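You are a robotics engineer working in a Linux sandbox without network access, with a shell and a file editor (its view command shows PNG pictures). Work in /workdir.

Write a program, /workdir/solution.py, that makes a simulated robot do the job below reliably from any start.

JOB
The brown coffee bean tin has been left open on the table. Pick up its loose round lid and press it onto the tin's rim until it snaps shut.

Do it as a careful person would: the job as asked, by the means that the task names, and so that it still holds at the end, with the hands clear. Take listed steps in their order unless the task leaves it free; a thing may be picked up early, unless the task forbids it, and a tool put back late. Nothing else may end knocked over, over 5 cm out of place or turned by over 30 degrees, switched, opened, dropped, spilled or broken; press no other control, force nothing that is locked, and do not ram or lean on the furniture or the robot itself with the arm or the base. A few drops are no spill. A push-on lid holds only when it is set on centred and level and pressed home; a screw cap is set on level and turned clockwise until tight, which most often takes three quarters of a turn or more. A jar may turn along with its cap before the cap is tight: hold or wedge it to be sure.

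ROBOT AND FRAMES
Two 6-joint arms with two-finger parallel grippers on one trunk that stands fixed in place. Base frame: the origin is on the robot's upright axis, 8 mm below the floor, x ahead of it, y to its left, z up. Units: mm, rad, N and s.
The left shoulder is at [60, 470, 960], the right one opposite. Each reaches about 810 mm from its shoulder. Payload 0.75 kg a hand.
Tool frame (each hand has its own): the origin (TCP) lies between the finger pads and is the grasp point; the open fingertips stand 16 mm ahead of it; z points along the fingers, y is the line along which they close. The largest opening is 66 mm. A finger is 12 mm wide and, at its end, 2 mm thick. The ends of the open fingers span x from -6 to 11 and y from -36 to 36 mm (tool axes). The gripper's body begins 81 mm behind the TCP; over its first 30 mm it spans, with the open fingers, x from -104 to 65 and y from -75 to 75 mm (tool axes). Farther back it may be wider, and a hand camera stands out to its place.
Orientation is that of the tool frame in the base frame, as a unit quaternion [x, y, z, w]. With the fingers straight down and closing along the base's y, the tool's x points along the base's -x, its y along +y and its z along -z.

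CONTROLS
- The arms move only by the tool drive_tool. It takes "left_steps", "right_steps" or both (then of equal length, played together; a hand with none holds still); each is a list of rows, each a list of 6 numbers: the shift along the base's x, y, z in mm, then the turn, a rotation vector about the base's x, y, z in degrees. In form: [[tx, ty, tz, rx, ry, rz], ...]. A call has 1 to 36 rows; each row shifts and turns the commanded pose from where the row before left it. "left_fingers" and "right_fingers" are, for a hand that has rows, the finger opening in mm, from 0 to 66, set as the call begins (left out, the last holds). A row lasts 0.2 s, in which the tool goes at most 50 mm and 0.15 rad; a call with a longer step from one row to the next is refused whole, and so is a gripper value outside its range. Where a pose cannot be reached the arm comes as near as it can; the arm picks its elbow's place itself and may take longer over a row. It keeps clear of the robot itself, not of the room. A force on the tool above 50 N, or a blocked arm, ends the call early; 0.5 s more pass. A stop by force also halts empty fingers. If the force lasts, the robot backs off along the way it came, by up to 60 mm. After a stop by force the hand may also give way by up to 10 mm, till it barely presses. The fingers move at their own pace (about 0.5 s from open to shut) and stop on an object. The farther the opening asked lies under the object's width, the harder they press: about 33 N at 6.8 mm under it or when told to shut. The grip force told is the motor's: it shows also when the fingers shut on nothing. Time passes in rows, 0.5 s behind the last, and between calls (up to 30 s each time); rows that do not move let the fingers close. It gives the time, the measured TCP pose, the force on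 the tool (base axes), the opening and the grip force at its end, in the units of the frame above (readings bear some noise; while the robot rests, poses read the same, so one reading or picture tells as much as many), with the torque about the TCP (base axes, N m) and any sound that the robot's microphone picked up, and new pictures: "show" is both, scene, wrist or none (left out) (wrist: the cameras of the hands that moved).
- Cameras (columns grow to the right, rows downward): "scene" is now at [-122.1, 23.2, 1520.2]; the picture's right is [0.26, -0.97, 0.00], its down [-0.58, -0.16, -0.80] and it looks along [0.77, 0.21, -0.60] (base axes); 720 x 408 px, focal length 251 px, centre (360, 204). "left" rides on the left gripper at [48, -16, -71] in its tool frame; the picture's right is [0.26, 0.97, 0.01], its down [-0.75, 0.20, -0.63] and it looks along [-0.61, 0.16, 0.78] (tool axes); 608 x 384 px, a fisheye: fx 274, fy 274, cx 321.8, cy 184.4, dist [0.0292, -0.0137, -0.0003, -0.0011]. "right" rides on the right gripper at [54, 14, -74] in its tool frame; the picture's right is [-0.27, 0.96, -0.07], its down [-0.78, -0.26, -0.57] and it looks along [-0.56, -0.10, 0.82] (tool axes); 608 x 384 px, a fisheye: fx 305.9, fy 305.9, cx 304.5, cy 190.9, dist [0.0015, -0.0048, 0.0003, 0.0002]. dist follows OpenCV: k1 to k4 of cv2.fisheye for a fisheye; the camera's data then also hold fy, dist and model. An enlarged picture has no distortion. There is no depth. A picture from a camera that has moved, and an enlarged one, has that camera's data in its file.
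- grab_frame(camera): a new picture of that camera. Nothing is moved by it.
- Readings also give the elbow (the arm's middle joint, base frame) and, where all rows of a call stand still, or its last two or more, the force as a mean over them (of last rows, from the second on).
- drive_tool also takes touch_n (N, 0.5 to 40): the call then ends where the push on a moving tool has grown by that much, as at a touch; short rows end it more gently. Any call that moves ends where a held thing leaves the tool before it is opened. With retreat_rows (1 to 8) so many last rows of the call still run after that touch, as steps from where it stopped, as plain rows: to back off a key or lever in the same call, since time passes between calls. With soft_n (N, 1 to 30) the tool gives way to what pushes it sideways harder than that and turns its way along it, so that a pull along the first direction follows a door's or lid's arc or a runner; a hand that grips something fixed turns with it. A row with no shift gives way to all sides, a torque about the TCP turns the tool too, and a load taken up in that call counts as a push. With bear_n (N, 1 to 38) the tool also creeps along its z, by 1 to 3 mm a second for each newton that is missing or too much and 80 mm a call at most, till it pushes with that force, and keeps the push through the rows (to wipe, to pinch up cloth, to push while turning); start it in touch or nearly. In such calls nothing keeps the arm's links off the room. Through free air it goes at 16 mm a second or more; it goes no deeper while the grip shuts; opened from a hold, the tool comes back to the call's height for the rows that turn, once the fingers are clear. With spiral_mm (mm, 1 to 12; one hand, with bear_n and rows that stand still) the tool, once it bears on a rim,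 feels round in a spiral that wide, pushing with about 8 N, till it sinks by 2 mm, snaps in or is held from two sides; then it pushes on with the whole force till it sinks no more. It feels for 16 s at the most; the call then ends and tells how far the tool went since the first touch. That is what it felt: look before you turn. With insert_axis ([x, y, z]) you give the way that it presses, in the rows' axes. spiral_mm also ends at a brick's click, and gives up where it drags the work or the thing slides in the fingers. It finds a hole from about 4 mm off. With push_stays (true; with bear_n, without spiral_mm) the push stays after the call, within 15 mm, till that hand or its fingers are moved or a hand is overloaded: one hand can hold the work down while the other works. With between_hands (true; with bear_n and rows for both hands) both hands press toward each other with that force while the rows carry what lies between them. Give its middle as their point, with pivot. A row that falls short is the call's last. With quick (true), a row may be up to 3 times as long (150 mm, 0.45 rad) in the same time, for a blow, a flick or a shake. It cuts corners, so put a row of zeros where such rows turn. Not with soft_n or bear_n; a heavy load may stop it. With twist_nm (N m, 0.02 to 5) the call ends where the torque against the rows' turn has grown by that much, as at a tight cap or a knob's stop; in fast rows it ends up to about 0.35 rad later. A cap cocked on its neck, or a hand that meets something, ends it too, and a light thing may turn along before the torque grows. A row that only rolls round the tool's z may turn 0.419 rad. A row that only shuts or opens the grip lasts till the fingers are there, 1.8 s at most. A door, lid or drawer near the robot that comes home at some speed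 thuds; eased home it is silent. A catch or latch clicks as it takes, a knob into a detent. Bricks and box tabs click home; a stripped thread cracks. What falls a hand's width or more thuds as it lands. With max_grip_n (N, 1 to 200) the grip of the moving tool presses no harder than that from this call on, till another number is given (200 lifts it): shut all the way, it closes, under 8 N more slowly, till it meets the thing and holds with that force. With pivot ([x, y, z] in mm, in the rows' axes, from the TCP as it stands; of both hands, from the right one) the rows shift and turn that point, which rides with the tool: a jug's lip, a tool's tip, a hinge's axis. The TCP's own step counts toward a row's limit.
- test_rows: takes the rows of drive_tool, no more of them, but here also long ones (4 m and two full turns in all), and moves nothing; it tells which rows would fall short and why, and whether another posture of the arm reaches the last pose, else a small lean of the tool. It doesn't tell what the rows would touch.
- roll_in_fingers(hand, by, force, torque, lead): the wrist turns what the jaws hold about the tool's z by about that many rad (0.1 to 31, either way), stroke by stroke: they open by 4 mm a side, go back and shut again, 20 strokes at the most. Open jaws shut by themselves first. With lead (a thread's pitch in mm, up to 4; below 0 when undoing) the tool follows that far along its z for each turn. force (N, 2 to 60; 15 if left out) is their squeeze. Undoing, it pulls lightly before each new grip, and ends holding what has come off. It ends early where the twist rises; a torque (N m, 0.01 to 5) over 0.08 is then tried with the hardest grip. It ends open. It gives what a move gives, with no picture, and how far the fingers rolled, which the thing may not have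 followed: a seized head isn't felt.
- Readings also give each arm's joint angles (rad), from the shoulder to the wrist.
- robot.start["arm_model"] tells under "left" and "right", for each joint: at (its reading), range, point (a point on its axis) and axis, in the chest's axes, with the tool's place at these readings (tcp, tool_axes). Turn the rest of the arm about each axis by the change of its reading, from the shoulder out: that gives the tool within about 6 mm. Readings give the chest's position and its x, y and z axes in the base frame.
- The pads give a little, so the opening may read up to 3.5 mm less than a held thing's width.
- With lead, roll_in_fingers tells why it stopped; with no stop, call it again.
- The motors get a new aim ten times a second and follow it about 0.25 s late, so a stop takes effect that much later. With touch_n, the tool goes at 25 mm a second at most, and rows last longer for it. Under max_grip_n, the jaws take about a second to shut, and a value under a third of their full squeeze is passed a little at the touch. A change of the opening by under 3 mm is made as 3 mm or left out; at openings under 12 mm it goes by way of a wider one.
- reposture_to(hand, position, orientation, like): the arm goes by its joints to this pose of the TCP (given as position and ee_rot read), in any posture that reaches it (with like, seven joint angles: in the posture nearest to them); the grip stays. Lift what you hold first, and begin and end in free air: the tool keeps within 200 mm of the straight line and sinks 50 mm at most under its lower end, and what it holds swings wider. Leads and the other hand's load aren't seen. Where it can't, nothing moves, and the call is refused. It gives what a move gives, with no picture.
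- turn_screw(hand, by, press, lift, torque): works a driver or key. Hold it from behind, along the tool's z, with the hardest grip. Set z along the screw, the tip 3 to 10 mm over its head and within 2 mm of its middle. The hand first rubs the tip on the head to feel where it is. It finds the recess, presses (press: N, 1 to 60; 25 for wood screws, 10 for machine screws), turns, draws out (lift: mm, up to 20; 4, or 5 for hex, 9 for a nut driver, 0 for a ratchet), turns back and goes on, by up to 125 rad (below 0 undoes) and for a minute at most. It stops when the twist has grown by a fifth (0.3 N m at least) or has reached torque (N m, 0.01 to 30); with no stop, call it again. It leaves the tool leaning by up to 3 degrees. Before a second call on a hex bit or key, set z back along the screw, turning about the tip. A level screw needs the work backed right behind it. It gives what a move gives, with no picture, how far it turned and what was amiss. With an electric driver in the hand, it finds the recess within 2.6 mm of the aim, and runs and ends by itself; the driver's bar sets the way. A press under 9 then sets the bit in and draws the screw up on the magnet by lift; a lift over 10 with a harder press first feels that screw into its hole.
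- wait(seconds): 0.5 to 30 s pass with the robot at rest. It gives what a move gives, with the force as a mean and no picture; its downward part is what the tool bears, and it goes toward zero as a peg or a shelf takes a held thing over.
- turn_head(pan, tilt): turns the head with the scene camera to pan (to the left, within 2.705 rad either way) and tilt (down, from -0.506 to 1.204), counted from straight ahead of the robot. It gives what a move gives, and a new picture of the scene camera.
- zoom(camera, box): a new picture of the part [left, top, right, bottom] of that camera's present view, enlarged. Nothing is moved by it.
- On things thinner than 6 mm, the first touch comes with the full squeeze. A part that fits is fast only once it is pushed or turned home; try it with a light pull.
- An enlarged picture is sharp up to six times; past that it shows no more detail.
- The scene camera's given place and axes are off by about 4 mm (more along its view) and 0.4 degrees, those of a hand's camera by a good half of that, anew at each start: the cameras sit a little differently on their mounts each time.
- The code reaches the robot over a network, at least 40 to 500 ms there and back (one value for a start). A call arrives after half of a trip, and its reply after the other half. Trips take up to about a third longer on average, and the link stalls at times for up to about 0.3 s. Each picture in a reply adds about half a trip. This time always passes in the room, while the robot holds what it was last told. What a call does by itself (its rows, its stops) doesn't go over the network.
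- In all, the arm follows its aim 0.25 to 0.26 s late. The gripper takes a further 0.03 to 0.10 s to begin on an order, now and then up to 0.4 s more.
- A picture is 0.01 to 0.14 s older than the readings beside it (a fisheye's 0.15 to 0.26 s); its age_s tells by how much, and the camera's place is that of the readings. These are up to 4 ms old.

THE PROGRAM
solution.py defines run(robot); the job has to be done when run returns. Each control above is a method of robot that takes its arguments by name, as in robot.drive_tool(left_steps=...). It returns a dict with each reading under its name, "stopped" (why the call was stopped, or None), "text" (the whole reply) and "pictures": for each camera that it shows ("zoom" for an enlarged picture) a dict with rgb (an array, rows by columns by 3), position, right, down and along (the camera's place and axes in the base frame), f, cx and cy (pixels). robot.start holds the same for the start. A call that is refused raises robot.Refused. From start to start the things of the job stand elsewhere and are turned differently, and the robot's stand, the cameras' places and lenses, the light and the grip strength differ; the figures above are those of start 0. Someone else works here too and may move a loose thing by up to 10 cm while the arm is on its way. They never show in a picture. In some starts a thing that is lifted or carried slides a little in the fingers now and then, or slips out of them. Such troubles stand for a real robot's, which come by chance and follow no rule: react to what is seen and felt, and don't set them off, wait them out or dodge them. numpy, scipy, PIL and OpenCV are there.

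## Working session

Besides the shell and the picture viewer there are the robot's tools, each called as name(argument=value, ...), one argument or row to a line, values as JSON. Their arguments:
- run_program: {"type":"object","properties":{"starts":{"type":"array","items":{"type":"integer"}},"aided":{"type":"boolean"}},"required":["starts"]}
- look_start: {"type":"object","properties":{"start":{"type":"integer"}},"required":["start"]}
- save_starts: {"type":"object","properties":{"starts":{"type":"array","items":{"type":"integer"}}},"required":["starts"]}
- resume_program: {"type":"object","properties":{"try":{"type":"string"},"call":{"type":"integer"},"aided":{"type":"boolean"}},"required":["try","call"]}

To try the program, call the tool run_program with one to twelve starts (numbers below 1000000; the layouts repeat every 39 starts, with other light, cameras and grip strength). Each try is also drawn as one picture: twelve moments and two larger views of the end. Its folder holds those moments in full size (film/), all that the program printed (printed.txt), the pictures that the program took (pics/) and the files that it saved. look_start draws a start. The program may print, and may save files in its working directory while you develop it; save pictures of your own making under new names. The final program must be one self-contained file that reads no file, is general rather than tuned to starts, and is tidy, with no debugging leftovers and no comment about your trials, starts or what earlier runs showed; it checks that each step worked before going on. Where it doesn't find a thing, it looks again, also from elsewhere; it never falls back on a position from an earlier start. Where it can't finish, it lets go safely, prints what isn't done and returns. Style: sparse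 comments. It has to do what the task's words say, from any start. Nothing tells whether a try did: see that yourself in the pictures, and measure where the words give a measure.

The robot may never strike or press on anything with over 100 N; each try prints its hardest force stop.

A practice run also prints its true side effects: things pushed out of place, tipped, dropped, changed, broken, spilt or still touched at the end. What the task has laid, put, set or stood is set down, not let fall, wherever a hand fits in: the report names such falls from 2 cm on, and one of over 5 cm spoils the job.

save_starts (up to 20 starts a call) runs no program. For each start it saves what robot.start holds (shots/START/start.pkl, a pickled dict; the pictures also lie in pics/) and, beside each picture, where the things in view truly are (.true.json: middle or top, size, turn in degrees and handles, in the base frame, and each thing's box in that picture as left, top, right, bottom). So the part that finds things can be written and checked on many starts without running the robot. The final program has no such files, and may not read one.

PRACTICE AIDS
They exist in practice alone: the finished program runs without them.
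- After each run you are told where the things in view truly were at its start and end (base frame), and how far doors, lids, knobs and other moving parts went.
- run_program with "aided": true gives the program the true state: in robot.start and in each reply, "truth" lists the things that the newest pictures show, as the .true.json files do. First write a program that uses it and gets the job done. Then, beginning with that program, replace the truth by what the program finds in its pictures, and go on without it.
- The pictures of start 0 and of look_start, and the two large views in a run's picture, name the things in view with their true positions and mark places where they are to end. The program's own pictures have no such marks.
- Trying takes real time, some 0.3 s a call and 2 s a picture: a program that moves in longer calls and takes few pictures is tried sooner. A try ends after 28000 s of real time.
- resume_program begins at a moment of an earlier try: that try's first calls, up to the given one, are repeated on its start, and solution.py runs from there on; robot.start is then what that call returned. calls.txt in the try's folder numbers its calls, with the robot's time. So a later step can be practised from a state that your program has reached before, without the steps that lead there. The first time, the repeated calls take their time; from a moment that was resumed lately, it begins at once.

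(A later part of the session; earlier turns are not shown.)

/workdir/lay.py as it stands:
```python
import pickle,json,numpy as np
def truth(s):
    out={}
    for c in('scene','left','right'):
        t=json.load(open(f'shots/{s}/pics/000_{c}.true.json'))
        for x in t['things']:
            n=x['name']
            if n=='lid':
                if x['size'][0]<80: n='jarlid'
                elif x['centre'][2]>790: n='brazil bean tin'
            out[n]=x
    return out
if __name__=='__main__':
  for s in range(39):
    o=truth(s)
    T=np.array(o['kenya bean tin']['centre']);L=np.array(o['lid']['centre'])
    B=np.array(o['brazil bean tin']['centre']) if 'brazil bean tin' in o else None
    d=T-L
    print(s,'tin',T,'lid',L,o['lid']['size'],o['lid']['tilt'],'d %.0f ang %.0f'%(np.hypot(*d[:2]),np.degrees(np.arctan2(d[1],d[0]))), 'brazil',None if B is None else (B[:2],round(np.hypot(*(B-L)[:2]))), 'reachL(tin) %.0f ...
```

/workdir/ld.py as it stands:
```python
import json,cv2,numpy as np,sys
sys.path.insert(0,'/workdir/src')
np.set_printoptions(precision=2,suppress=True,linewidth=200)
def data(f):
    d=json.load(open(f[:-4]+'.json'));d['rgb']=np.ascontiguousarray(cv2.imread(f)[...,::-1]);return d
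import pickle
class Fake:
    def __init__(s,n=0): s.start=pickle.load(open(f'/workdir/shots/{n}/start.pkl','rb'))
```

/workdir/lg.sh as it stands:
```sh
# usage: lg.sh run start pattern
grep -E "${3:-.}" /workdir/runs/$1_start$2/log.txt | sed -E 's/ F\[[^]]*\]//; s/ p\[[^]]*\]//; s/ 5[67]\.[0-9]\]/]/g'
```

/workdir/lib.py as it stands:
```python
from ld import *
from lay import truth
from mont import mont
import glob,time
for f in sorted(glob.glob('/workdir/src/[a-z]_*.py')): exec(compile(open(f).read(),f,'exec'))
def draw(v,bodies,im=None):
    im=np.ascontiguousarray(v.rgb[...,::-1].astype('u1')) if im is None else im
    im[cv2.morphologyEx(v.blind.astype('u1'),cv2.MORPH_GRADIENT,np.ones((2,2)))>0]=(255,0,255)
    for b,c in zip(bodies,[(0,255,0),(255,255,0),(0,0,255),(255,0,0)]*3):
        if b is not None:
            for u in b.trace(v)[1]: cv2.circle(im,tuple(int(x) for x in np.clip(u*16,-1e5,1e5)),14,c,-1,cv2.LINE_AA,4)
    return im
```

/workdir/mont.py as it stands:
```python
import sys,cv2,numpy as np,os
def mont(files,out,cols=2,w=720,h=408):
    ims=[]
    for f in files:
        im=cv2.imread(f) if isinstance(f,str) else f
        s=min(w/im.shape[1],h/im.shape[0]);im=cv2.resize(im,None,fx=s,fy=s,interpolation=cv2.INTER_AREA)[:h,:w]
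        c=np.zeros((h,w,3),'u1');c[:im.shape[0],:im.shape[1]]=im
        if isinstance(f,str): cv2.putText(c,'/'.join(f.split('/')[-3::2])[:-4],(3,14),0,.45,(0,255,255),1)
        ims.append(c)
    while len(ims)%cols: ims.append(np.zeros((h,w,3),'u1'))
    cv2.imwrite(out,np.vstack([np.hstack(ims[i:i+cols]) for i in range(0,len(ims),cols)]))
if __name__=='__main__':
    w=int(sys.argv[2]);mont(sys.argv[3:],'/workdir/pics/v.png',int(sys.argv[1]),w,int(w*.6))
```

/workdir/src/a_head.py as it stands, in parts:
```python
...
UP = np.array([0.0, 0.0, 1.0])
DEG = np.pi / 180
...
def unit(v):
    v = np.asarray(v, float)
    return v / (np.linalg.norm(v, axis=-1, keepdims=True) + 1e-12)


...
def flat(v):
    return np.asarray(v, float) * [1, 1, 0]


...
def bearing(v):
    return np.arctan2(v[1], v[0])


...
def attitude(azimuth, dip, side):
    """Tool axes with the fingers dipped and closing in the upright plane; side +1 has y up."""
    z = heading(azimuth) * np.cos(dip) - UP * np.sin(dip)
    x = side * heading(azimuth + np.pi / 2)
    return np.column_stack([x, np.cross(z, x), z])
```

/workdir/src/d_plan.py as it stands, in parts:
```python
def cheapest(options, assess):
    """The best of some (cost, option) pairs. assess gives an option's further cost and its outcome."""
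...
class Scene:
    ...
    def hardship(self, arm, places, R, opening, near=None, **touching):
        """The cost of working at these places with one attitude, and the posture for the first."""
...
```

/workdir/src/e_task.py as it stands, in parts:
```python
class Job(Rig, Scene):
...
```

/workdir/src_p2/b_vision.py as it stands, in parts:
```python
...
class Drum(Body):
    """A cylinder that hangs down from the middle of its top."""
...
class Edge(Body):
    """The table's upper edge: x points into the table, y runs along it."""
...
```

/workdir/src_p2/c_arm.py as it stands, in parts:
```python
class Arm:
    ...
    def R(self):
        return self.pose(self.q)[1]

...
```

```bash
cd /workdir && for s in 36 15 4 2; do echo; sh lg.sh 026 $s 'SETB|droop|pushed|over|hooked|open|back|pressed|snap|on tin' | head -14; done
```

```text
#7 on tin [-16.0 -5.0 7.6] [-8.7 -9.9 55.8] 0.56 1.00 0.65 || tin[426, 38, 786]/0
#23 on tin [-10.6 -4.8 5.6] [-3.0 -8.0] 0.56 0.99 0.59 || lid[598, 252, 734]/0 tin[426, 38, 786]/0
#41 over l err[-0.3 -1.1 0.9] w10.8 |  || lid[431, 28, 854]/14 tin[426, 38, 786]/0
#43 hooked l err[-0.7 -0.2 -0.4] w10.8 |  || lid[422, 39, 853]/14 tin[422, 41, 786]/0
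#45 open l err[0.6 0.8 -0.1] w21.8 |  || lid[423, 40, 849]/13 tin[422, 41, 786]/0
#47 back l err[-1.0 0.2 -0.1] w21.8 |  || lid[422, 39, 846]/7 tin[422, 41, 786]/0
#52 on tin [2.4 -2.2 6.1] [1.6 -5.4] 1.00 1.00 0.16 || lid[422, 39, 846]/7 tin[422, 41, 786]/0
#58 pushed r err[1.8 -0.5 2.3] w0.0 |  || lid[420, 43, 846]/7 tin[419, 45, 786]/0
#62 on tin [3.2 -1.8 4.1] [0.1 -4.5] 1.00 1.00 0.16 || lid[420, 43, 846]/7 tin[419, 45, 786]/0
#68 pushed r err[1.1 -1.1 0.9] w0.0 |  || lid[419, 46, 842]/0 tin[419, 45, 786]/0
#72 on tin [0.3 1.2 4.5] [0.5 0.6] 1.00 1.00 0.14 || lid[419, 46, 842]/0 tin[419, 45, 786]/0
#85 ['heard: snap']
#86 pressed l err[-1.5 0.5 -0.3] w0.0 | 26 [-1.5 0.5 1.7] || lid[419, 46, 841]/0 tin[419, 46, 786]/0
#92 on tin [-0.2 0.8 4.0] [0.6 0.5] 1.00 1.00 0.13 || lid[420, 44, 841]/0 tin[420, 44, 786]/0

#7 on tin [3.1 20.0 8.0] [8.8 -0.9] 0.75 1.00 0.93 || lid[557, 87, 728]/0 tin[455, 48, 780]/0
#23 on tin [-16.6 2.3 7.2] [-9.1 8.9 55.9] 0.50 1.00 0.84 || lid[532, 149, 728]/0 tin[455, 48, 780]/0
#41 over l err[0.5 0.4 0.2] w9.9 |  || lid[463, 40, 850]/17 tin[455, 48, 780]/0
#43 hooked l err[-0.7 -0.4 1.4] w9.9 |  || lid[452, 48, 851]/18 tin[451, 51, 780]/0
#45 open l err[-0.6 -0.5 1.8] w22.1 |  || lid[452, 49, 846]/17 tin[451, 52, 780]/0
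#47 back l err[-0.8 -0.6 0.6] w22.1 |  || lid[436, 65, 845]/15 tin[435, 66, 780]/0
#49 SETBACK the lid stayed in the fingers || lid[436, 65, 880]/18 tin[434, 67, 780]/0
#52 droop l err[-1.4 -2.6 0.4] w8.6 |  || lid[305, 484, 1050]/116 tin[434, 67, 780]/0
#56 SETBACK the lid hung askew in the fingers || lid[539, 154, 728]/0 tin[434, 67, 780]/0
#59 on tin [-14.5 3.9 5.0] [-8.0 -1.8] 0.58 1.00 0.81 || lid[539, 154, 728]/0 tin[434, 67, 780]/0
#77 over l err[0.8 -0.4 -0.2] w10.9 |  || lid[443, 58, 849]/18 tin[434, 67, 780]/0
#79 hooked l err[0.9 -0.1 0.3] w10.9 |  || lid[435, 67, 850]/18 tin[432, 69, 780]/0
#81 open l err[0.9 -0.0 0.7] w21.8 |  || lid[435, 67, 846]/17 tin[432, 69, 780]/0
#83 back l err[0.3 -0.5 -0.8] w21.8 |  || lid[433, 61, 841]/10 tin[432, 69, 780]/0

#7 on tin [-10.9 8.1 6.6] [-0.7 10.7] 0.58 1.00 0.88 || tin[442, -218, 777]/0
#23 on tin [-10.9 8.1 6.7] [-0.8 10.7] 0.58 1.00 0.86 || lid[389, 2, 725]/0 tin[442, -218, 777]/0
#41 over r err[0.0 0.1 -0.1] w10.7 |  || lid[453, -211, 847]/16 tin[442, -218, 777]/0
#43 hooked r err[1.1 -0.3 1.3] w10.7 |  || lid[443, -219, 849]/16 tin[440, -219, 777]/0
#45 open r err[1.5 -0.6 2.0] w21.8 |  || lid[444, -218, 843]/17 tin[440, -219, 777]/0
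#47 back r err[0.7 0.3 1.9] w21.8 |  || lid[444, -220, 837]/9 tin[440, -219, 777]/0
#52 on tin [6.0 -2.3 7.6] [8.2 -2.6] 1.00 1.00 0.05 || lid[444, -220, 837]/9 tin[440, -219, 777]/0
#59 pushed r err[1.4 1.1 1.8] w0.0 |  || lid[438, -219, 833]/0 tin[439, -219, 777]/0
#64 on tin [0.1 -0.5 4.1] [0.1 -0.3] 1.00 1.00 0.04 || lid[438, -219, 833]/0 tin[438, -219, 777]/0
#78 ['heard: snap']
#79 pressed r err[-0.6 -0.4 -0.1] w0.0 | 26 [-0.6 -0.4 1.9] || lid[439, -218, 832]/0 tin[439, -218, 777]/0
#85 on tin [0.1 -0.3 3.3] [0.1 -0.2] 1.00 1.00 0.04 || lid[440, -218, 832]/0 tin[440, -218, 777]/0

#7 on tin [-6.3 6.7 5.2] [3.7 5.3] 0.57 1.00 0.87 || tin[504, -212, 787]/0
#23 on tin [-11.1 9.4 6.2] [0.2 11.2] 0.58 0.99 0.87 || lid[435, -11, 735]/0 tin[504, -212, 787]/0
#41 over r err[2.1 1.1 5.8] w10.9 |  || lid[521, -202, 851]/21 tin[504, -211, 788]/1
#43 hooked r err[1.3 1.7 4.8] w10.9 |  || lid[509, -208, 850]/21 tin[491, -216, 787]/0
#45 open r err[0.1 0.7 3.0] w21.4 |  || lid[509, -208, 848]/15 tin[491, -216, 787]/0
#47 back r err[1.2 0.7 2.8] w21.1 |  || lid[491, -219, 856]/5 tin[482, -221, 793]/10
#49 SETBACK the lid stayed in the fingers || lid[490, -220, 885]/10 tin[485, -223, 787]/0
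#60 over r err[-1.5 -0.2 -1.1] w10.9 |  || lid[499, -216, 851]/15 tin[485, -223, 787]/0
#62 hooked r err[-0.0 0.2 -0.9] w10.9 |  || lid[489, -223, 851]/15 tin[482, -225, 787]/0
#64 open r err[0.1 -0.9 0.4] w21.8 |  || lid[489, -224, 849]/12 tin[482, -225, 787]/0
#66 back r err[-0.0 -0.9 -1.1] w21.8 |  || lid[488, -224, 847]/9 tin[481, -225, 787]/0
#71 on tin [8.8 0.5 6.3] [8.7 1.0] 0.98 1.00 0.04 || lid[488, -224, 847]/9 tin[481, -225, 787]/0
#78 pushed r err[0.9 0.1 1.7] w0.0 |  || lid[477, -225, 844]/1 tin[477, -225, 787]/0
#83 on tin [0.7 -0.6 4.8] [3.0 -0.9] 0.96 1.00 0.04 || lid[477, -225, 843]/0 tin[477, -225, 787]/0
```

```bash
cd /workdir && cp -r src src_hook && cat > t7.py <<'E'
from lib import *
job=Job(Fake(0))
for s in range(39):
    o=truth(s);T=np.array(o['kenya bean tin']['centre'])
    job.tin=Drum(T+58*UP,42,116);job.edge=Edge([200,0,T[2]-58],np.eye(3))
    out=[]
    for arm in job.arms:
      for dip in (-8,-4,3):
        def assess(R,skew):
            ahead=unit(flat(R[:,2]));b=job.tin.p-58*ahead
            c,q=job.hardship(arm,[b+90*UP,b,b-6*UP-35*ahead],R,30,arm.LEVEL_WRIST,tin=False)
            return c,(skew,q)
        c,r=cheapest([(0.002*k*k,[attitude(bearing(T-arm.shoulder)+k*DEG,dip*DEG,arm.sign),k]) for k in range(-80,81,10)],assess)
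        out.append('%3.0f/%3d'%(c,r[0]) if r else '   -   ')
    print(s,T.astype(int),*out)
E
python3 t7.py | awk 'NR%2==1||/ - .* - .* - .* - /'
```

```text
0 [ 528 -124  786]    -      7/  0   0/  0  21/  0   7/  0   0/  0
2 [ 504 -212  787]    -       -       -     22/ 20   7/ 10   0/  0
4 [ 442 -218  777]    -       -       -     24/ 40   9/ 30   1/ 20
6 [ 567 -196  780]    -       -       -     21/  0   7/  0   0/  0
8 [ 622 -239  781]    -       -       -     21/  0   7/  0   0/  0
10 [ 556 -215  776]    -       -       -     21/  0   7/  0   0/  0
12 [474  45 770]  21/  0   7/  0   0/  0  21/  0   7/  0   0/  0
14 [ 606 -144  774]    -       -       -     21/  0   7/  0   0/  0
16 [582 -98 784]    -       -      0/  0  21/  0   7/  0   0/  0
18 [ 630 -111  773]    -       -       -     21/  0   7/  0   0/  0
20 [ 640 -204  780]    -       -       -     21/  0   7/  0   0/  0
22 [554 -95 781]    -      7/  0   0/  0  21/  0   7/  0   0/  0
24 [ 591 -144  774]    -       -       -     21/  0   7/  0   0/  0
26 [ 606 -142  777]    -       -       -     21/  0   7/  0   0/  0
28 [ 556 -102  771]    -       -      0/  0  21/  0   7/  0   0/  0
30 [ 570 -160  783]    -       -       -     21/  0   7/  0   0/  0
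32 [ 585 -226  776]    -       -       -     21/  0   7/  0   0/  0
34 [ 565 -109  770]    -       -      0/  0  21/  0   7/  0   0/  0
36 [426  38 786]  21/  0   7/-10   0/-10  21/  0   7/  0   0/  0
38 [ 570 -149  777]    -       -       -     21/  0   7/  0   0/  0
```

```bash
cd /workdir && ls && cat mk.sh && cat ed.py && cat lg.sh && wc -l src/*.py src_p2/*.py && cat src_p2/a_head.py src_p2/b_vision.py
```

```text
__pycache__
e1.py
e2.py
e3.py
e4.py
ed.py
lay.py
ld.py
lg.sh
lib.py
mk.sh
mont.py
ortho.py
pics
runs
shots
solution.py
src
src_hook
src_p2
start0
t1.py
t2.py
t3.py
t4.py
t5.py
t6.py
t7.py
cd /workdir
case $1 in
 dbg) cat src/[a-z]_*.py src/dbg.py src/dbg2.py > solution.py;;
 exp) cat src/[a-z]_*.py src/dbg.py src/dbg2.py src/exp.py > solution.py;;
 *) cat src/[a-z]_*.py | python3 -c "
import sys,re
s=sys.stdin.read()
s=re.sub(r'(?m)^ *self\.note\(.*\n','',s).replace('    def note(self, *what):\n        pass\n\n','')
sys.stdout.write(s)" > solution.py;;
esac
python3 -m py_compile solution.py
def sub(f,*pairs):
    s=open(f).read()
    for a,b in pairs:
        assert s.count(a)==1,(f,a,s.count(a))
        s=s.replace(a,b)
    open(f,'w').write(s)
def between(f,a,b,new):
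    s=open(f).read();i=s.index(a);j=s.index(b,i) if b else len(s)
    open(f,'w').write(s[:i]+new+s[j:])
A,B,C,D,T=['/workdir/src/'+x+'.py' for x in('a_head','b_vision','c_arm','d_plan','e_task')]
# usage: lg.sh run start pattern
grep -E "${3:-.}" /workdir/runs/$1_start$2/log.txt | sed -E 's/ F\[[^]]*\]//; s/ p\[[^]]*\]//; s/ 5[67]\.[0-9]\]/]/g'
    82 src/a_head.py
   409 src/b_vision.py
   170 src/base.py
   252 src/c_arm.py
   156 src/d_plan.py
    31 src/dbg.py
    53 src/dbg2.py
   343 src/e_task.py
     8 src/exp.py
    81 src_p2/a_head.py
   409 src_p2/b_vision.py
   170 src_p2/base.py
   252 src_p2/c_arm.py
   156 src_p2/d_plan.py
    31 src_p2/dbg.py
    53 src_p2/dbg2.py
   341 src_p2/e_task.py
     8 src_p2/exp.py
  3005 total
"""Shut the open brown tin with its push-on lid.

The lid is wider than the jaws, so it is slid part way over the table's edge, taken by its
faces, laid on the rim, pushed onto its seat and pressed home with the shut fingers.
"""
import copy
from contextlib import suppress
from functools import cached_property
from itertools import product

import cv2
import numpy as np
from scipy.optimize import least_squares
from scipy.spatial.transform import Rotation

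UP = np.array([0.0, 0.0, 1.0])
DEG = np.pi / 180
CIRCLE = np.array([[np.cos(a), np.sin(a), 0.0] for a in np.arange(0, 360, 5) * DEG])
TIP = 14.0
STAND_FRONT, STAND_TOP = 180.0, 833.0
WORKSPACE = np.array([[250, 430, 720], [250, -430, 720], [850, 0, 850]])
LID_RADIUS, LID_HEIGHT, LID_PLATE = 45.5, 12.0, 3.0
TIN_RADIUS, TIN_HEIGHT = 42.0, 116.0
HOVER = 85.0  # fingertips over what they are about to touch
LEDGE = 18.0  # the lid's middle inside the table's edge, for the grasp
HOLD_BACK = 12.0  # the sliding fingers behind the lid's middle
BITE = 6.0  # fingertips past the lid's rim; deeper, the rim sinks in behind the pads
JAWS_READY = 32.0
FLAT_HOLD = LID_HEIGHT - 2.2  # the least opening with the rim on the pads
NOSE, NOSE_RADIUS = np.array([2.5, 0.0, 10.0]), 6.0  # the shut fingertips as a ball, in the tool's frame


class Setback(Exception):
    """A step did not work out."""


def expect(fact, otherwise):
    if not fact:
        raise Setback(otherwise)


def unit(v):
    v = np.asarray(v, float)
    return v / (np.linalg.norm(v, axis=-1, keepdims=True) + 1e-12)


def norm(v):
    return np.linalg.norm(v, axis=-1)


def flat(v):
    return np.asarray(v, float) * [1, 1, 0]


def rot(vector):
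    return Rotation.from_rotvec(vector).as_matrix()


def rotvec(matrix):
    return Rotation.from_matrix(matrix).as_rotvec()


def heading(angle):
    return np.array([np.cos(angle), np.sin(angle), 0.0])


def bearing(v):
    return np.arctan2(v[1], v[0])


def turn_between(a, b):
    return unit(np.cross(a, b)) * np.arccos(np.clip(a @ b, -1, 1))


def attitude(azimuth, dip, side):
    """Tool axes with the fingers dipped and closing in the upright plane; side +1 has y up."""
    z = heading(azimuth) * np.cos(dip) - UP * np.sin(dip)
    x = side * heading(azimuth + np.pi / 2)
    return np.column_stack([x, np.cross(z, x), z])


class View:
    """A picture with its camera."""

    def __init__(self, data):
        self.rgb = cv2.GaussianBlur(np.asarray(data["rgb"], np.float32), (0, 0), 0.7)
        self.p = np.array(data["position"], float)
        self.R = Rotation.from_matrix(np.column_stack([data["right"], data["down"], data["along"]])).as_matrix()
        self.f = np.array([data["f"], data.get("fy", data["f"])], float)
        self.c = np.array([data["cx"], data["cy"]], float) - 0.5
        self.dist = np.array(data["dist"], float) if data.get("model") == "fisheye" else None
        self.size = np.array(self.rgb.shape[1::-1])
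        self.blind = np.zeros(self.rgb.shape[:2], bool)

    def _bend(self, theta):
        return theta * (1 + sum(k * theta ** (2 * i + 2) for i, k in enumerate(self.dist)))

    def project(self, points):
        q = (np.asarray(points, float) - self.p) @ self.R
        if self.dist is None:
            return self.c + self.f * q[..., :2] / np.maximum(q[..., 2:], 1.0)
        r = norm(q[..., :2])[..., None] + 1e-9
        return self.c + self.f * self._bend(np.arctan2(r, q[..., 2:])) * q[..., :2] / r

    def rays(self, pixels):
        q = (np.asarray(pixels, float) - self.c) / self.f
        r = norm(q)[..., None] + 1e-9
        theta = np.arctan(r)
        for _ in range(0 if self.dist is None else 8):
            theta = theta + r - self._bend(theta)
        return np.concatenate([q / r * np.sin(theta), np.cos(theta)], -1) @ self.R.T

    def on_level(self, pixels, z):
        d = self.rays(pixels)
        return self.p + d * (z - self.p[2]) / np.minimum(d[..., 2:], -0.05)

    def cover(self, points, grow=0):
        """Mask of the convex shape that the points span in the picture."""
        mask = np.zeros(self.blind.shape, np.uint8)
        hull = cv2.convexHull(np.clip(self.project(points), -5000, 5000).round().astype(np.int32))
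        cv2.fillConvexPoly(mask, hull, 1)
        if grow:
            cv2.polylines(mask, [hull], True, int(grow > 0), 2 * abs(grow))
        return mask > 0

    def shows(self, pixels, hidden):
        inside = ((pixels > 3) & (pixels < self.size - 4)).all(-1)
        return inside & ~pick(hidden, pixels)

    @cached_property
    def all_rays(self):
        return self.rays(np.dstack(np.meshgrid(*map(np.arange, self.size))))

    @cached_property
    def white(self):
        pixels = self.rgb[::4, ::4].reshape(-1, 3)
        least = pixels.min(1)
        return np.median(pixels[least >= np.percentile(least, 80)], axis=0)

    @cached_property
    def light(self):
        return (self.rgb / self.white).mean(2)

    @cached_property
    def dark(self):
        return 1 - self.light

    @cached_property
    def brown(self):
        r, g, b = np.log(self.rgb / self.white + 0.04).transpose(2, 0, 1)
        return np.clip(np.minimum(1.9 * (r - g), 1.3 * (r - b)), 0, 1.2)


def pick(image, pixels):
    u = np.clip(np.rint(pixels[..., 0]).astype(int), 0, image.shape[1] - 1)
    v = np.clip(np.rint(pixels[..., 1]).astype(int), 0, image.shape[0] - 1)
    return image[v, u]


def sample(image, pixels):
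    grid = pixels.astype(np.float32)
    return cv2.remap(image, grid[..., 0], grid[..., 1], cv2.INTER_LINEAR, borderMode=cv2.BORDER_REPLICATE)


class Body:
    """A rigid shape whose outline can be fitted to a picture. The map named by cue falls across it."""

    cue = "brown"
    support = 0.0
    seen = 0.0

    def __init__(self, p, R):
        self.p, self.R = np.array(p, float), R

    def moved(self, shift, turn=(0, 0, 0), pivot=None):
        pivot = self.p if pivot is None else pivot
        other = copy.copy(self)
        other.p, other.R = pivot + rot(turn) @ (self.p - pivot) + shift, rot(turn) @ self.R
        return other

    def held_at(self, p, R):
        """This body, given in a tool's frame, with the tool at a pose."""
        return self.moved(p, rotvec(R), np.zeros(3))

    def place(self, local):
        return self.p + np.asarray(local, float) @ self.R.T

    def trace(self, view):
        """Outline points, their pixels and the outward normals in the picture."""
        points, tangents, inner = self.outline((view.p - self.p) @ self.R)
        pixels = view.project(self.place(points))
        normals = unit(view.project(self.place(points + 0.1 * tangents)) - pixels)[:, ::-1] * [1, -1]
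        normals *= np.sign((normals * (pixels - view.project(self.place(inner)))).sum(1, keepdims=True))
        return self.place(points), pixels, normals


class Drum(Body):
    """A cylinder that hangs down from the middle of its top."""

    glares = False  # seen at a grazing angle, the top may mirror the room and lose its colour

    def __init__(self, p, radius, height, R=np.eye(3)):
        super().__init__(p, R)
        self.radius, self.height = radius, height

    @property
    def axis(self):
        return self.R[:, 2]

    def ring(self, share=1.0, depth=0.0):
        return self.place(CIRCLE * self.radius * share - UP * depth)

    def hull(self):
        return np.vstack([self.ring(1, depth) for depth in np.linspace(0, self.height, 4)])

    def cover(self, view, margin):
        """Mask of the drum in the picture, grown by a margin in mm."""
        eye, rays = (view.p - self.p) @ self.R, view.all_rays @ self.R + 1e-9
        ends = (np.array([margin, -self.height - margin]) - eye[2]) / rays[..., 2:]
        nearest = np.clip(-(rays[..., :2] @ eye[:2]) / norm(rays[..., :2]) ** 2, ends.min(2), ends.max(2))
        return (nearest > 0) & (norm(eye[:2] + nearest[..., None] * rays[..., :2]) < self.radius + margin)

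    def outline(self, eye):
        facing = CIRCLE @ eye > self.radius
        top, foot = CIRCLE[facing != (eye[2] > 0 and not self.glares)], CIRCLE[facing != (eye[2] < -self.height)]
        points = [top * self.radius, foot * self.radius - UP * self.height]
        tangents = [np.cross(UP, top), np.cross(UP, foot)]
        depths = np.linspace(2, self.height - 2, max(4, int(self.height / 4)))[:, None]
        for side in (1, -1):
            flank = heading(bearing(eye) + side * np.arccos(min(1.0, self.radius / norm(eye[:2]))))
            if facing.any():
                points.append(flank * self.radius - UP * depths)
                tangents.append(UP + 0 * depths)
        return np.vstack(points), np.vstack(tangents), -UP * self.height / 2


class Edge(Body):
    """The table's upper edge: x points into the table, y runs along it."""

    cue = "light"

    @property
    def inward(self):
        return self.R[:, 0]

    @property
    def along(self):
        return self.R[:, 1]

    def depth(self, points):
        return (points - self.p) @ self.inward

    def outline(self, eye):
        points = np.outer(np.linspace(-260, 260, 105), [0, 1, 0])
        return points, 0 * points + [0, 1, 0], points + [5, 0, 0]


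class Fingers(Body):
    """The ends of both fingers, as the hand's own camera sees them."""

    cue = "dark"
    LINES = np.array([[[8.5, 3.8, 13], [15.2, 18.2, -20]], [[-2.9, 0.3, 13], [-20.1, 5.0, -35]]])

    def __init__(self, p, R, opening):
        super().__init__(p, R)
        self.opening = opening

    def both(self, local):
        local = np.asarray(local, float) + [0, self.opening / 2, 0]
        return local, local * [1, -1, 1]

    def outline(self, eye):
        points = np.vstack([np.linspace(a, b, 16) for a, b in self.LINES])
        tangents = np.repeat(unit(self.LINES[:, 1] - self.LINES[:, 0]), 16, axis=0)
        inner = 0 * points + self.LINES.mean((0, 1))
        return np.vstack(self.both(points)), np.vstack([tangents, tangents * [1, -1, 1]]), np.vstack(self.both(inner))

    def cover(self, view, grow):
        wedge = [[x, y, z] for z, sides, thick in ((16, (-4, 9), 2), (-5, (-9, 13), 14), (-25, (-15, 16), 26),
                                                   (-58, (-24, 16), 36)) for x in sides for y in (0, thick)]
        knuckle = [[x, y, z] for x in (-14, 16) for y in (20, 46) for z in (-26, -55)]
        return np.any([view.cover(self.place(part), grow) for shape in (wedge, knuckle)
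                       for part in self.both(shape)], axis=0)


def pixel_rates(view, body, points, sigma):
    """How the points' pixels move with the body's six motions, each in units of its sigma."""
    moves = np.concatenate([np.eye(3)[:, None] + 0 * points, np.cross(np.eye(3)[:, None], points - body.p)])
    return (view.project(points + 1e-3 * sigma[:, None, None] * moves) - view.project(points)) / 1e-3


def search(view, body, sigma, hidden):
    """Coarse to fine: move the outline to where the cue falls off all around it."""
    rng = np.random.default_rng(0)
    cue, seen = getattr(view, body.cue), (~hidden).astype(np.float32)
    state, spread = np.zeros(6), np.eye(6)
    pose = body
    for blur in (6, 4, 3, 2, 1.5):
        soft = cv2.GaussianBlur(cue * seen, (0, 0), blur) / (cv2.GaussianBlur(seen, (0, 0), blur) + 1e-3)
        fall = -np.dstack(np.gradient(soft)[::-1]) * seen[..., None] * blur
        fall[[0, -1]] = fall[:, [0, -1]] = 0
        points, pixels, normals = pose.trace(view)
        rates, base = pixel_rates(view, pose, points, sigma), state
        for count in (4000 if blur == 6 else 800, 800):
            trials = rng.multivariate_normal(state, spread, count)
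            at = pixels + np.tensordot(trials - base, rates, 1)
            score = np.tanh(8 * (pick(fall, at) * normals).sum(2)).mean(1) - 0.004 * (trials ** 2).sum(1)
            best = trials[np.argsort(-score)[:30]]
            state, spread = best.mean(0), 1.3 * np.cov(best.T) + 0.1 * spread
        pose = body.moved(*np.split(state * sigma, 2))
    return state


def find_edges(view, cue, pixels, normals, reach):
    """For each outline pixel, the offset along its normal to the likeliest edge, and that edge's weight."""
    steps = np.arange(-reach - 3, reach + 3.1, 0.5)
    at = pixels[:, None] + steps[:, None] * normals[:, None]
    beside = normals[:, None, ::-1] * [1, -1]
    rgb = sum(sample(view.rgb, at + k * beside) for k in (-1, 0, 1)) / 3
    level = sum(sample(cue, at + k * beside) for k in (-1, 0, 1)) / 3
    contrast = norm(rgb[:, 8:-4] - rgb[:, 4:-8]) / view.white.mean()
    fall = np.clip((level[:, 1:-11] - level[:, 11:-1]) / 0.25, 0, 1)
    rows = np.arange(len(pixels))
    peaks = (contrast[:, 1:-1] >= contrast[:, :-2]) & (contrast[:, 1:-1] >= contrast[:, 2:])
    score = peaks * (np.minimum(contrast / 0.12, 1) * fall)[:, 1:-1]
    k = np.argmax(score * (1 + 0.3 * contrast[:, 1:-1] - 0.3 * np.abs(steps[7:-7]) / reach), axis=1)
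    a, b, c = (contrast[rows, k + i] for i in range(3))
    return steps[k + 7] + np.clip(0.25 * (c - a) / (2 * b - a - c + 1e-6), -0.25, 0.25), score[rows, k]


def fit(view, body, shift, tilt=0.0, yaw=0.0, hidden=None):
    """The body's pose in the picture, given how far (one sigma) it may be from where it is thought to be.

    The result tells the share of its outline that is in sight (seen), and of that on a true edge (support).
    """
    hidden = view.blind if hidden is None else view.blind | hidden
    sigma = np.r_[shift * np.ones(3), tilt, tilt, yaw] + 1e-6
    state = search(view, body, sigma, hidden)
    for reach in (5, 4, 3, 2, 2):
        pose = body.moved(*np.split(state * sigma, 2))
        points, pixels, normals = pose.trace(view)
        shown = view.shows(pixels, hidden)
        offsets, weights = find_edges(view, getattr(view, body.cue), pixels, normals, reach)
        rates = (pixel_rates(view, pose, points, sigma) * normals).sum(2).T
        step = np.zeros(6)
        for _ in range(5):
            w = shown * weights / (1 + ((offsets - rates @ step) / (0.3 * reach)) ** 2)
            step = np.linalg.solve(rates.T * w @ rates + np.eye(6), rates.T * w @ offsets - state)
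        state = state + step
    pose = body.moved(*np.split(state * sigma, 2))
    hits = shown & (weights > 0.3) & (np.abs(offsets - rates @ step) < 1.2)
    pose.seen, pose.support = shown.mean(), hits.sum() / max(shown.sum(), 12)
    return pose


def fit_glossy(view, drum, shift, tilt, hidden=None):
    glaring = copy.copy(drum)
    glaring.glares = not drum.glares
    grazing = unit(view.p - drum.p) @ drum.axis < 0.25
    return max((fit(view, guess, shift, tilt, hidden=hidden) for guess in (drum, glaring) if grazing or not guess.glares),
               key=lambda found: found.support)


def brown_spots(view, z, hidden):
    """Places at height z of the larger brown patches, with their rough radii."""
    mask = cv2.morphologyEx(((view.brown > 0.3) & ~hidden).astype(np.uint8), cv2.MORPH_OPEN, np.ones((3, 3)))
    depth = cv2.distanceTransform(np.pad(mask, 1), cv2.DIST_L2, 5)[1:-1, 1:-1]
    count, labels = cv2.connectedComponents(mask)
    spots = []
    for label in range(1, count):
        v, u = np.unravel_index(np.argmax(depth * (labels == label)), depth.shape)
        place = view.on_level([u, v], z)
        radius = depth[v, u] * norm(place - view.p) / view.f[0]
        around = pick(view.light, view.project(place + 90 * CIRCLE))
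        if 7 < radius < 70 and norm(place[:2]) < 1100 and np.mean(around > 0.55) > 0.25:
            spots.append((radius, place))
    return [place for _, place in sorted(spots, key=lambda spot: -spot[0])[:6]]


def face_colour(view, drum, hidden):
    """The brown share of the drum's top, and how unevenly bright it is."""
    pixels = view.project(np.vstack([drum.ring(share) for share in (0.2, 0.4, 0.6, 0.8)]))
    pixels = pixels[view.shows(pixels, hidden)]
    if len(pixels) < 20:
        return 0.0, 0.0
    low, high = np.percentile(pick(view.rgb, pixels)[:, 0], [10, 95])
    return np.mean(pick(view.brown, pixels) > 0.2), 1 - low / high


def find_tin(view):
    found = []
    for place in brown_spots(view, STAND_TOP, view.blind):
        tin = Drum(place, TIN_RADIUS, TIN_HEIGHT)
        tin = fit(view, fit(view, tin, [30, 20, 20]), 20)
        if tin.support > 0.45 and tin.seen > 0.5 and face_colour(view, tin, view.blind)[0] > 0.75:
            found.append(tin)
    return max(found, key=lambda tin: tin.support, default=None)


def find_lid(view, tin, slack=0.0):
    hidden = view.blind | tin.cover(view, 4)
    found = []
    for place in brown_spots(view, tin.p[2] - tin.height + LID_HEIGHT, hidden):
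        lid = Drum(place, LID_RADIUS, LID_HEIGHT)
        lid = fit(view, lid, [20, 20, 2 + 200 * slack], slack, hidden=hidden)
        if lid.support > 0.65 and lid.seen > 0.3 and face_colour(view, lid, hidden)[0] > 0.85:
            found.append(lid)
    return max(found, key=lambda lid: lid.support * lid.seen, default=None)


def fit_tin_body(view, tin, shift, tilt=0.0):
    """Fit the tin by the part that no lid on it can hide."""
    return fit(view, tin, shift, tilt, hidden=Drum(tin.p + 16 * UP, tin.radius + 16, 24).cover(view, 0))


def lid_on(tin, offset):
    """The lid as it rests on the rim: off centre, it slopes down to the side where it juts out."""
    gaps = (0, 2, 5, 15, 30)
    R = rot(np.interp(norm(offset), gaps, (0, 7, 9.5, 12, 18)) * DEG * np.cross(UP, unit(offset))) @ tin.R
    middle = tin.p + offset + np.interp(norm(offset), gaps, (-2, 1, 2, 2.5, 0.5)) * UP
    return Drum(middle + LID_HEIGHT / 2 * R[:, 2], LID_RADIUS, LID_HEIGHT, R)


def find_lid_on_tin(view, tin, offsets):
    hidden = Drum(tin.p - 12 * UP, tin.radius, tin.height - 12).cover(view, 1)
    beyond = (view.brown > 0.3) & ~view.blind & ~tin.cover(view, 2) & Drum(tin.p + 20 * UP, 80, 40).cover(view, 0)

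    def merit(lid):
        cover = lid.cover(view, 1)
        return lid.support - 4 * (beyond & ~cover).sum() / (cover.sum() + 1)

    return max((fit_glossy(view, lid_on(tin, offset), [4, 4, 2], 2 * DEG, hidden) for offset in offsets), key=merit)


def jut(lid, tin):
    """Which way the lid is off its seat, by its place and its slope; short where it is seated."""
    return flat(0.5 * (lid.p - tin.p) + lid.radius * (lid.axis - tin.axis))


def find_edge(view, near, table_z, hidden):
    """The table's edge that faces the robot and is nearest to a place on the table."""
    soft = cv2.GaussianBlur(view.light, (0, 0), 1.2)
    fall = -np.dstack(np.gradient(soft)[::-1]) * ~hidden[..., None]
    fall[[0, -1]] = fall[:, [0, -1]] = 0
    near = np.array([near[0], near[1], table_z])
    gaps, run = np.arange(-10, 330, 2.0), np.linspace(-260, 260, 53)
    best = (0, None)
    for angle in np.arange(-70, 70, 0.7) * DEG:
        inward = heading(angle)
        points = near - gaps[:, None, None] * inward + run[:, None] * heading(angle + np.pi / 2)
        pixels = view.project(points)
        normals = unit(pixels[:, -1] - pixels[:, 0])[:, None, ::-1] * [1, -1]
        bright = pick(soft, pixels - 5 * normals) > 0.5
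        score = (np.tanh(25 * (pick(fall, pixels) * normals).sum(2)) * (0.6 + 0.4 * bright)).mean(1)
        if score.max() > best[0]:
            best = (score.max(), angle, score)
    if best[0] < 0.25:
        return None
    top, angle, score = best
    # The top's side shows as a second line just beyond its upper edge.
    k = int(np.argmax(score))
    peaks = [i for i in range(max(1, k - 18), k) if score[i] > 0.35 * top and score[i] >= score[i - 1:i + 2].max()]
    edge = Edge(near - gaps[min(peaks + [k])] * heading(angle), rot(angle * UP))
    return fit(view, edge, [1, 1, 0], yaw=0.005, hidden=hidden)


def find_other_tins(view, tin, edge, hidden):
    """Shut tins of any colour, found by their outline."""
    soft = cv2.GaussianBlur(np.log(view.light + 0.05), (0, 0), 0.8)
    slope = np.dstack(np.gradient(soft)[::-1]) * ~hidden[..., None]
    slope[[0, -1]] = slope[:, [0, -1]] = 0
    radius, height = tin.radius * LID_RADIUS / TIN_RADIUS, tin.height + LID_PLATE
    ring, foot = CIRCLE[::3], CIRCLE[21:52:3]
    flanks = np.array([[0, side * tin.radius, -depth] for side in (1, -1) for depth in np.linspace(20, height - 8, 8)])
    outline = np.vstack([radius * ring, tin.radius * foot - height * UP, flanks])
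    tangents = np.vstack([np.cross(UP, ring), np.cross(UP, foot), 0 * flanks + UP])
    tops = edge.place(list(product(np.arange(30, 420, 3.0), np.arange(-450, 450, 3.0), [height])))
    away = unit(flat(tops - view.p))
    axes = np.stack([away, np.cross(UP, away), 0 * away + UP], axis=1)
    pixels = view.project(tops[:, None] + outline @ axes)
    normals = unit(view.project(tops[:, None] + (outline + tangents) @ axes) - pixels)[..., ::-1] * [1, -1]
    slopes = pick(slope, pixels)
    across = np.abs((slopes * normals).sum(2))
    score = (np.tanh(100 * across) * (across / (norm(slopes) + 1e-6)) ** 8).mean(1)
    found = []
    while score.max() > 0.5 and len(found) < 3:
        found.append(Drum(tops[np.argmax(score)], radius, height))
        found[-1].support = score.max()
        score[norm(tops - found[-1].p) < 2 * radius] = 0
    return found
```

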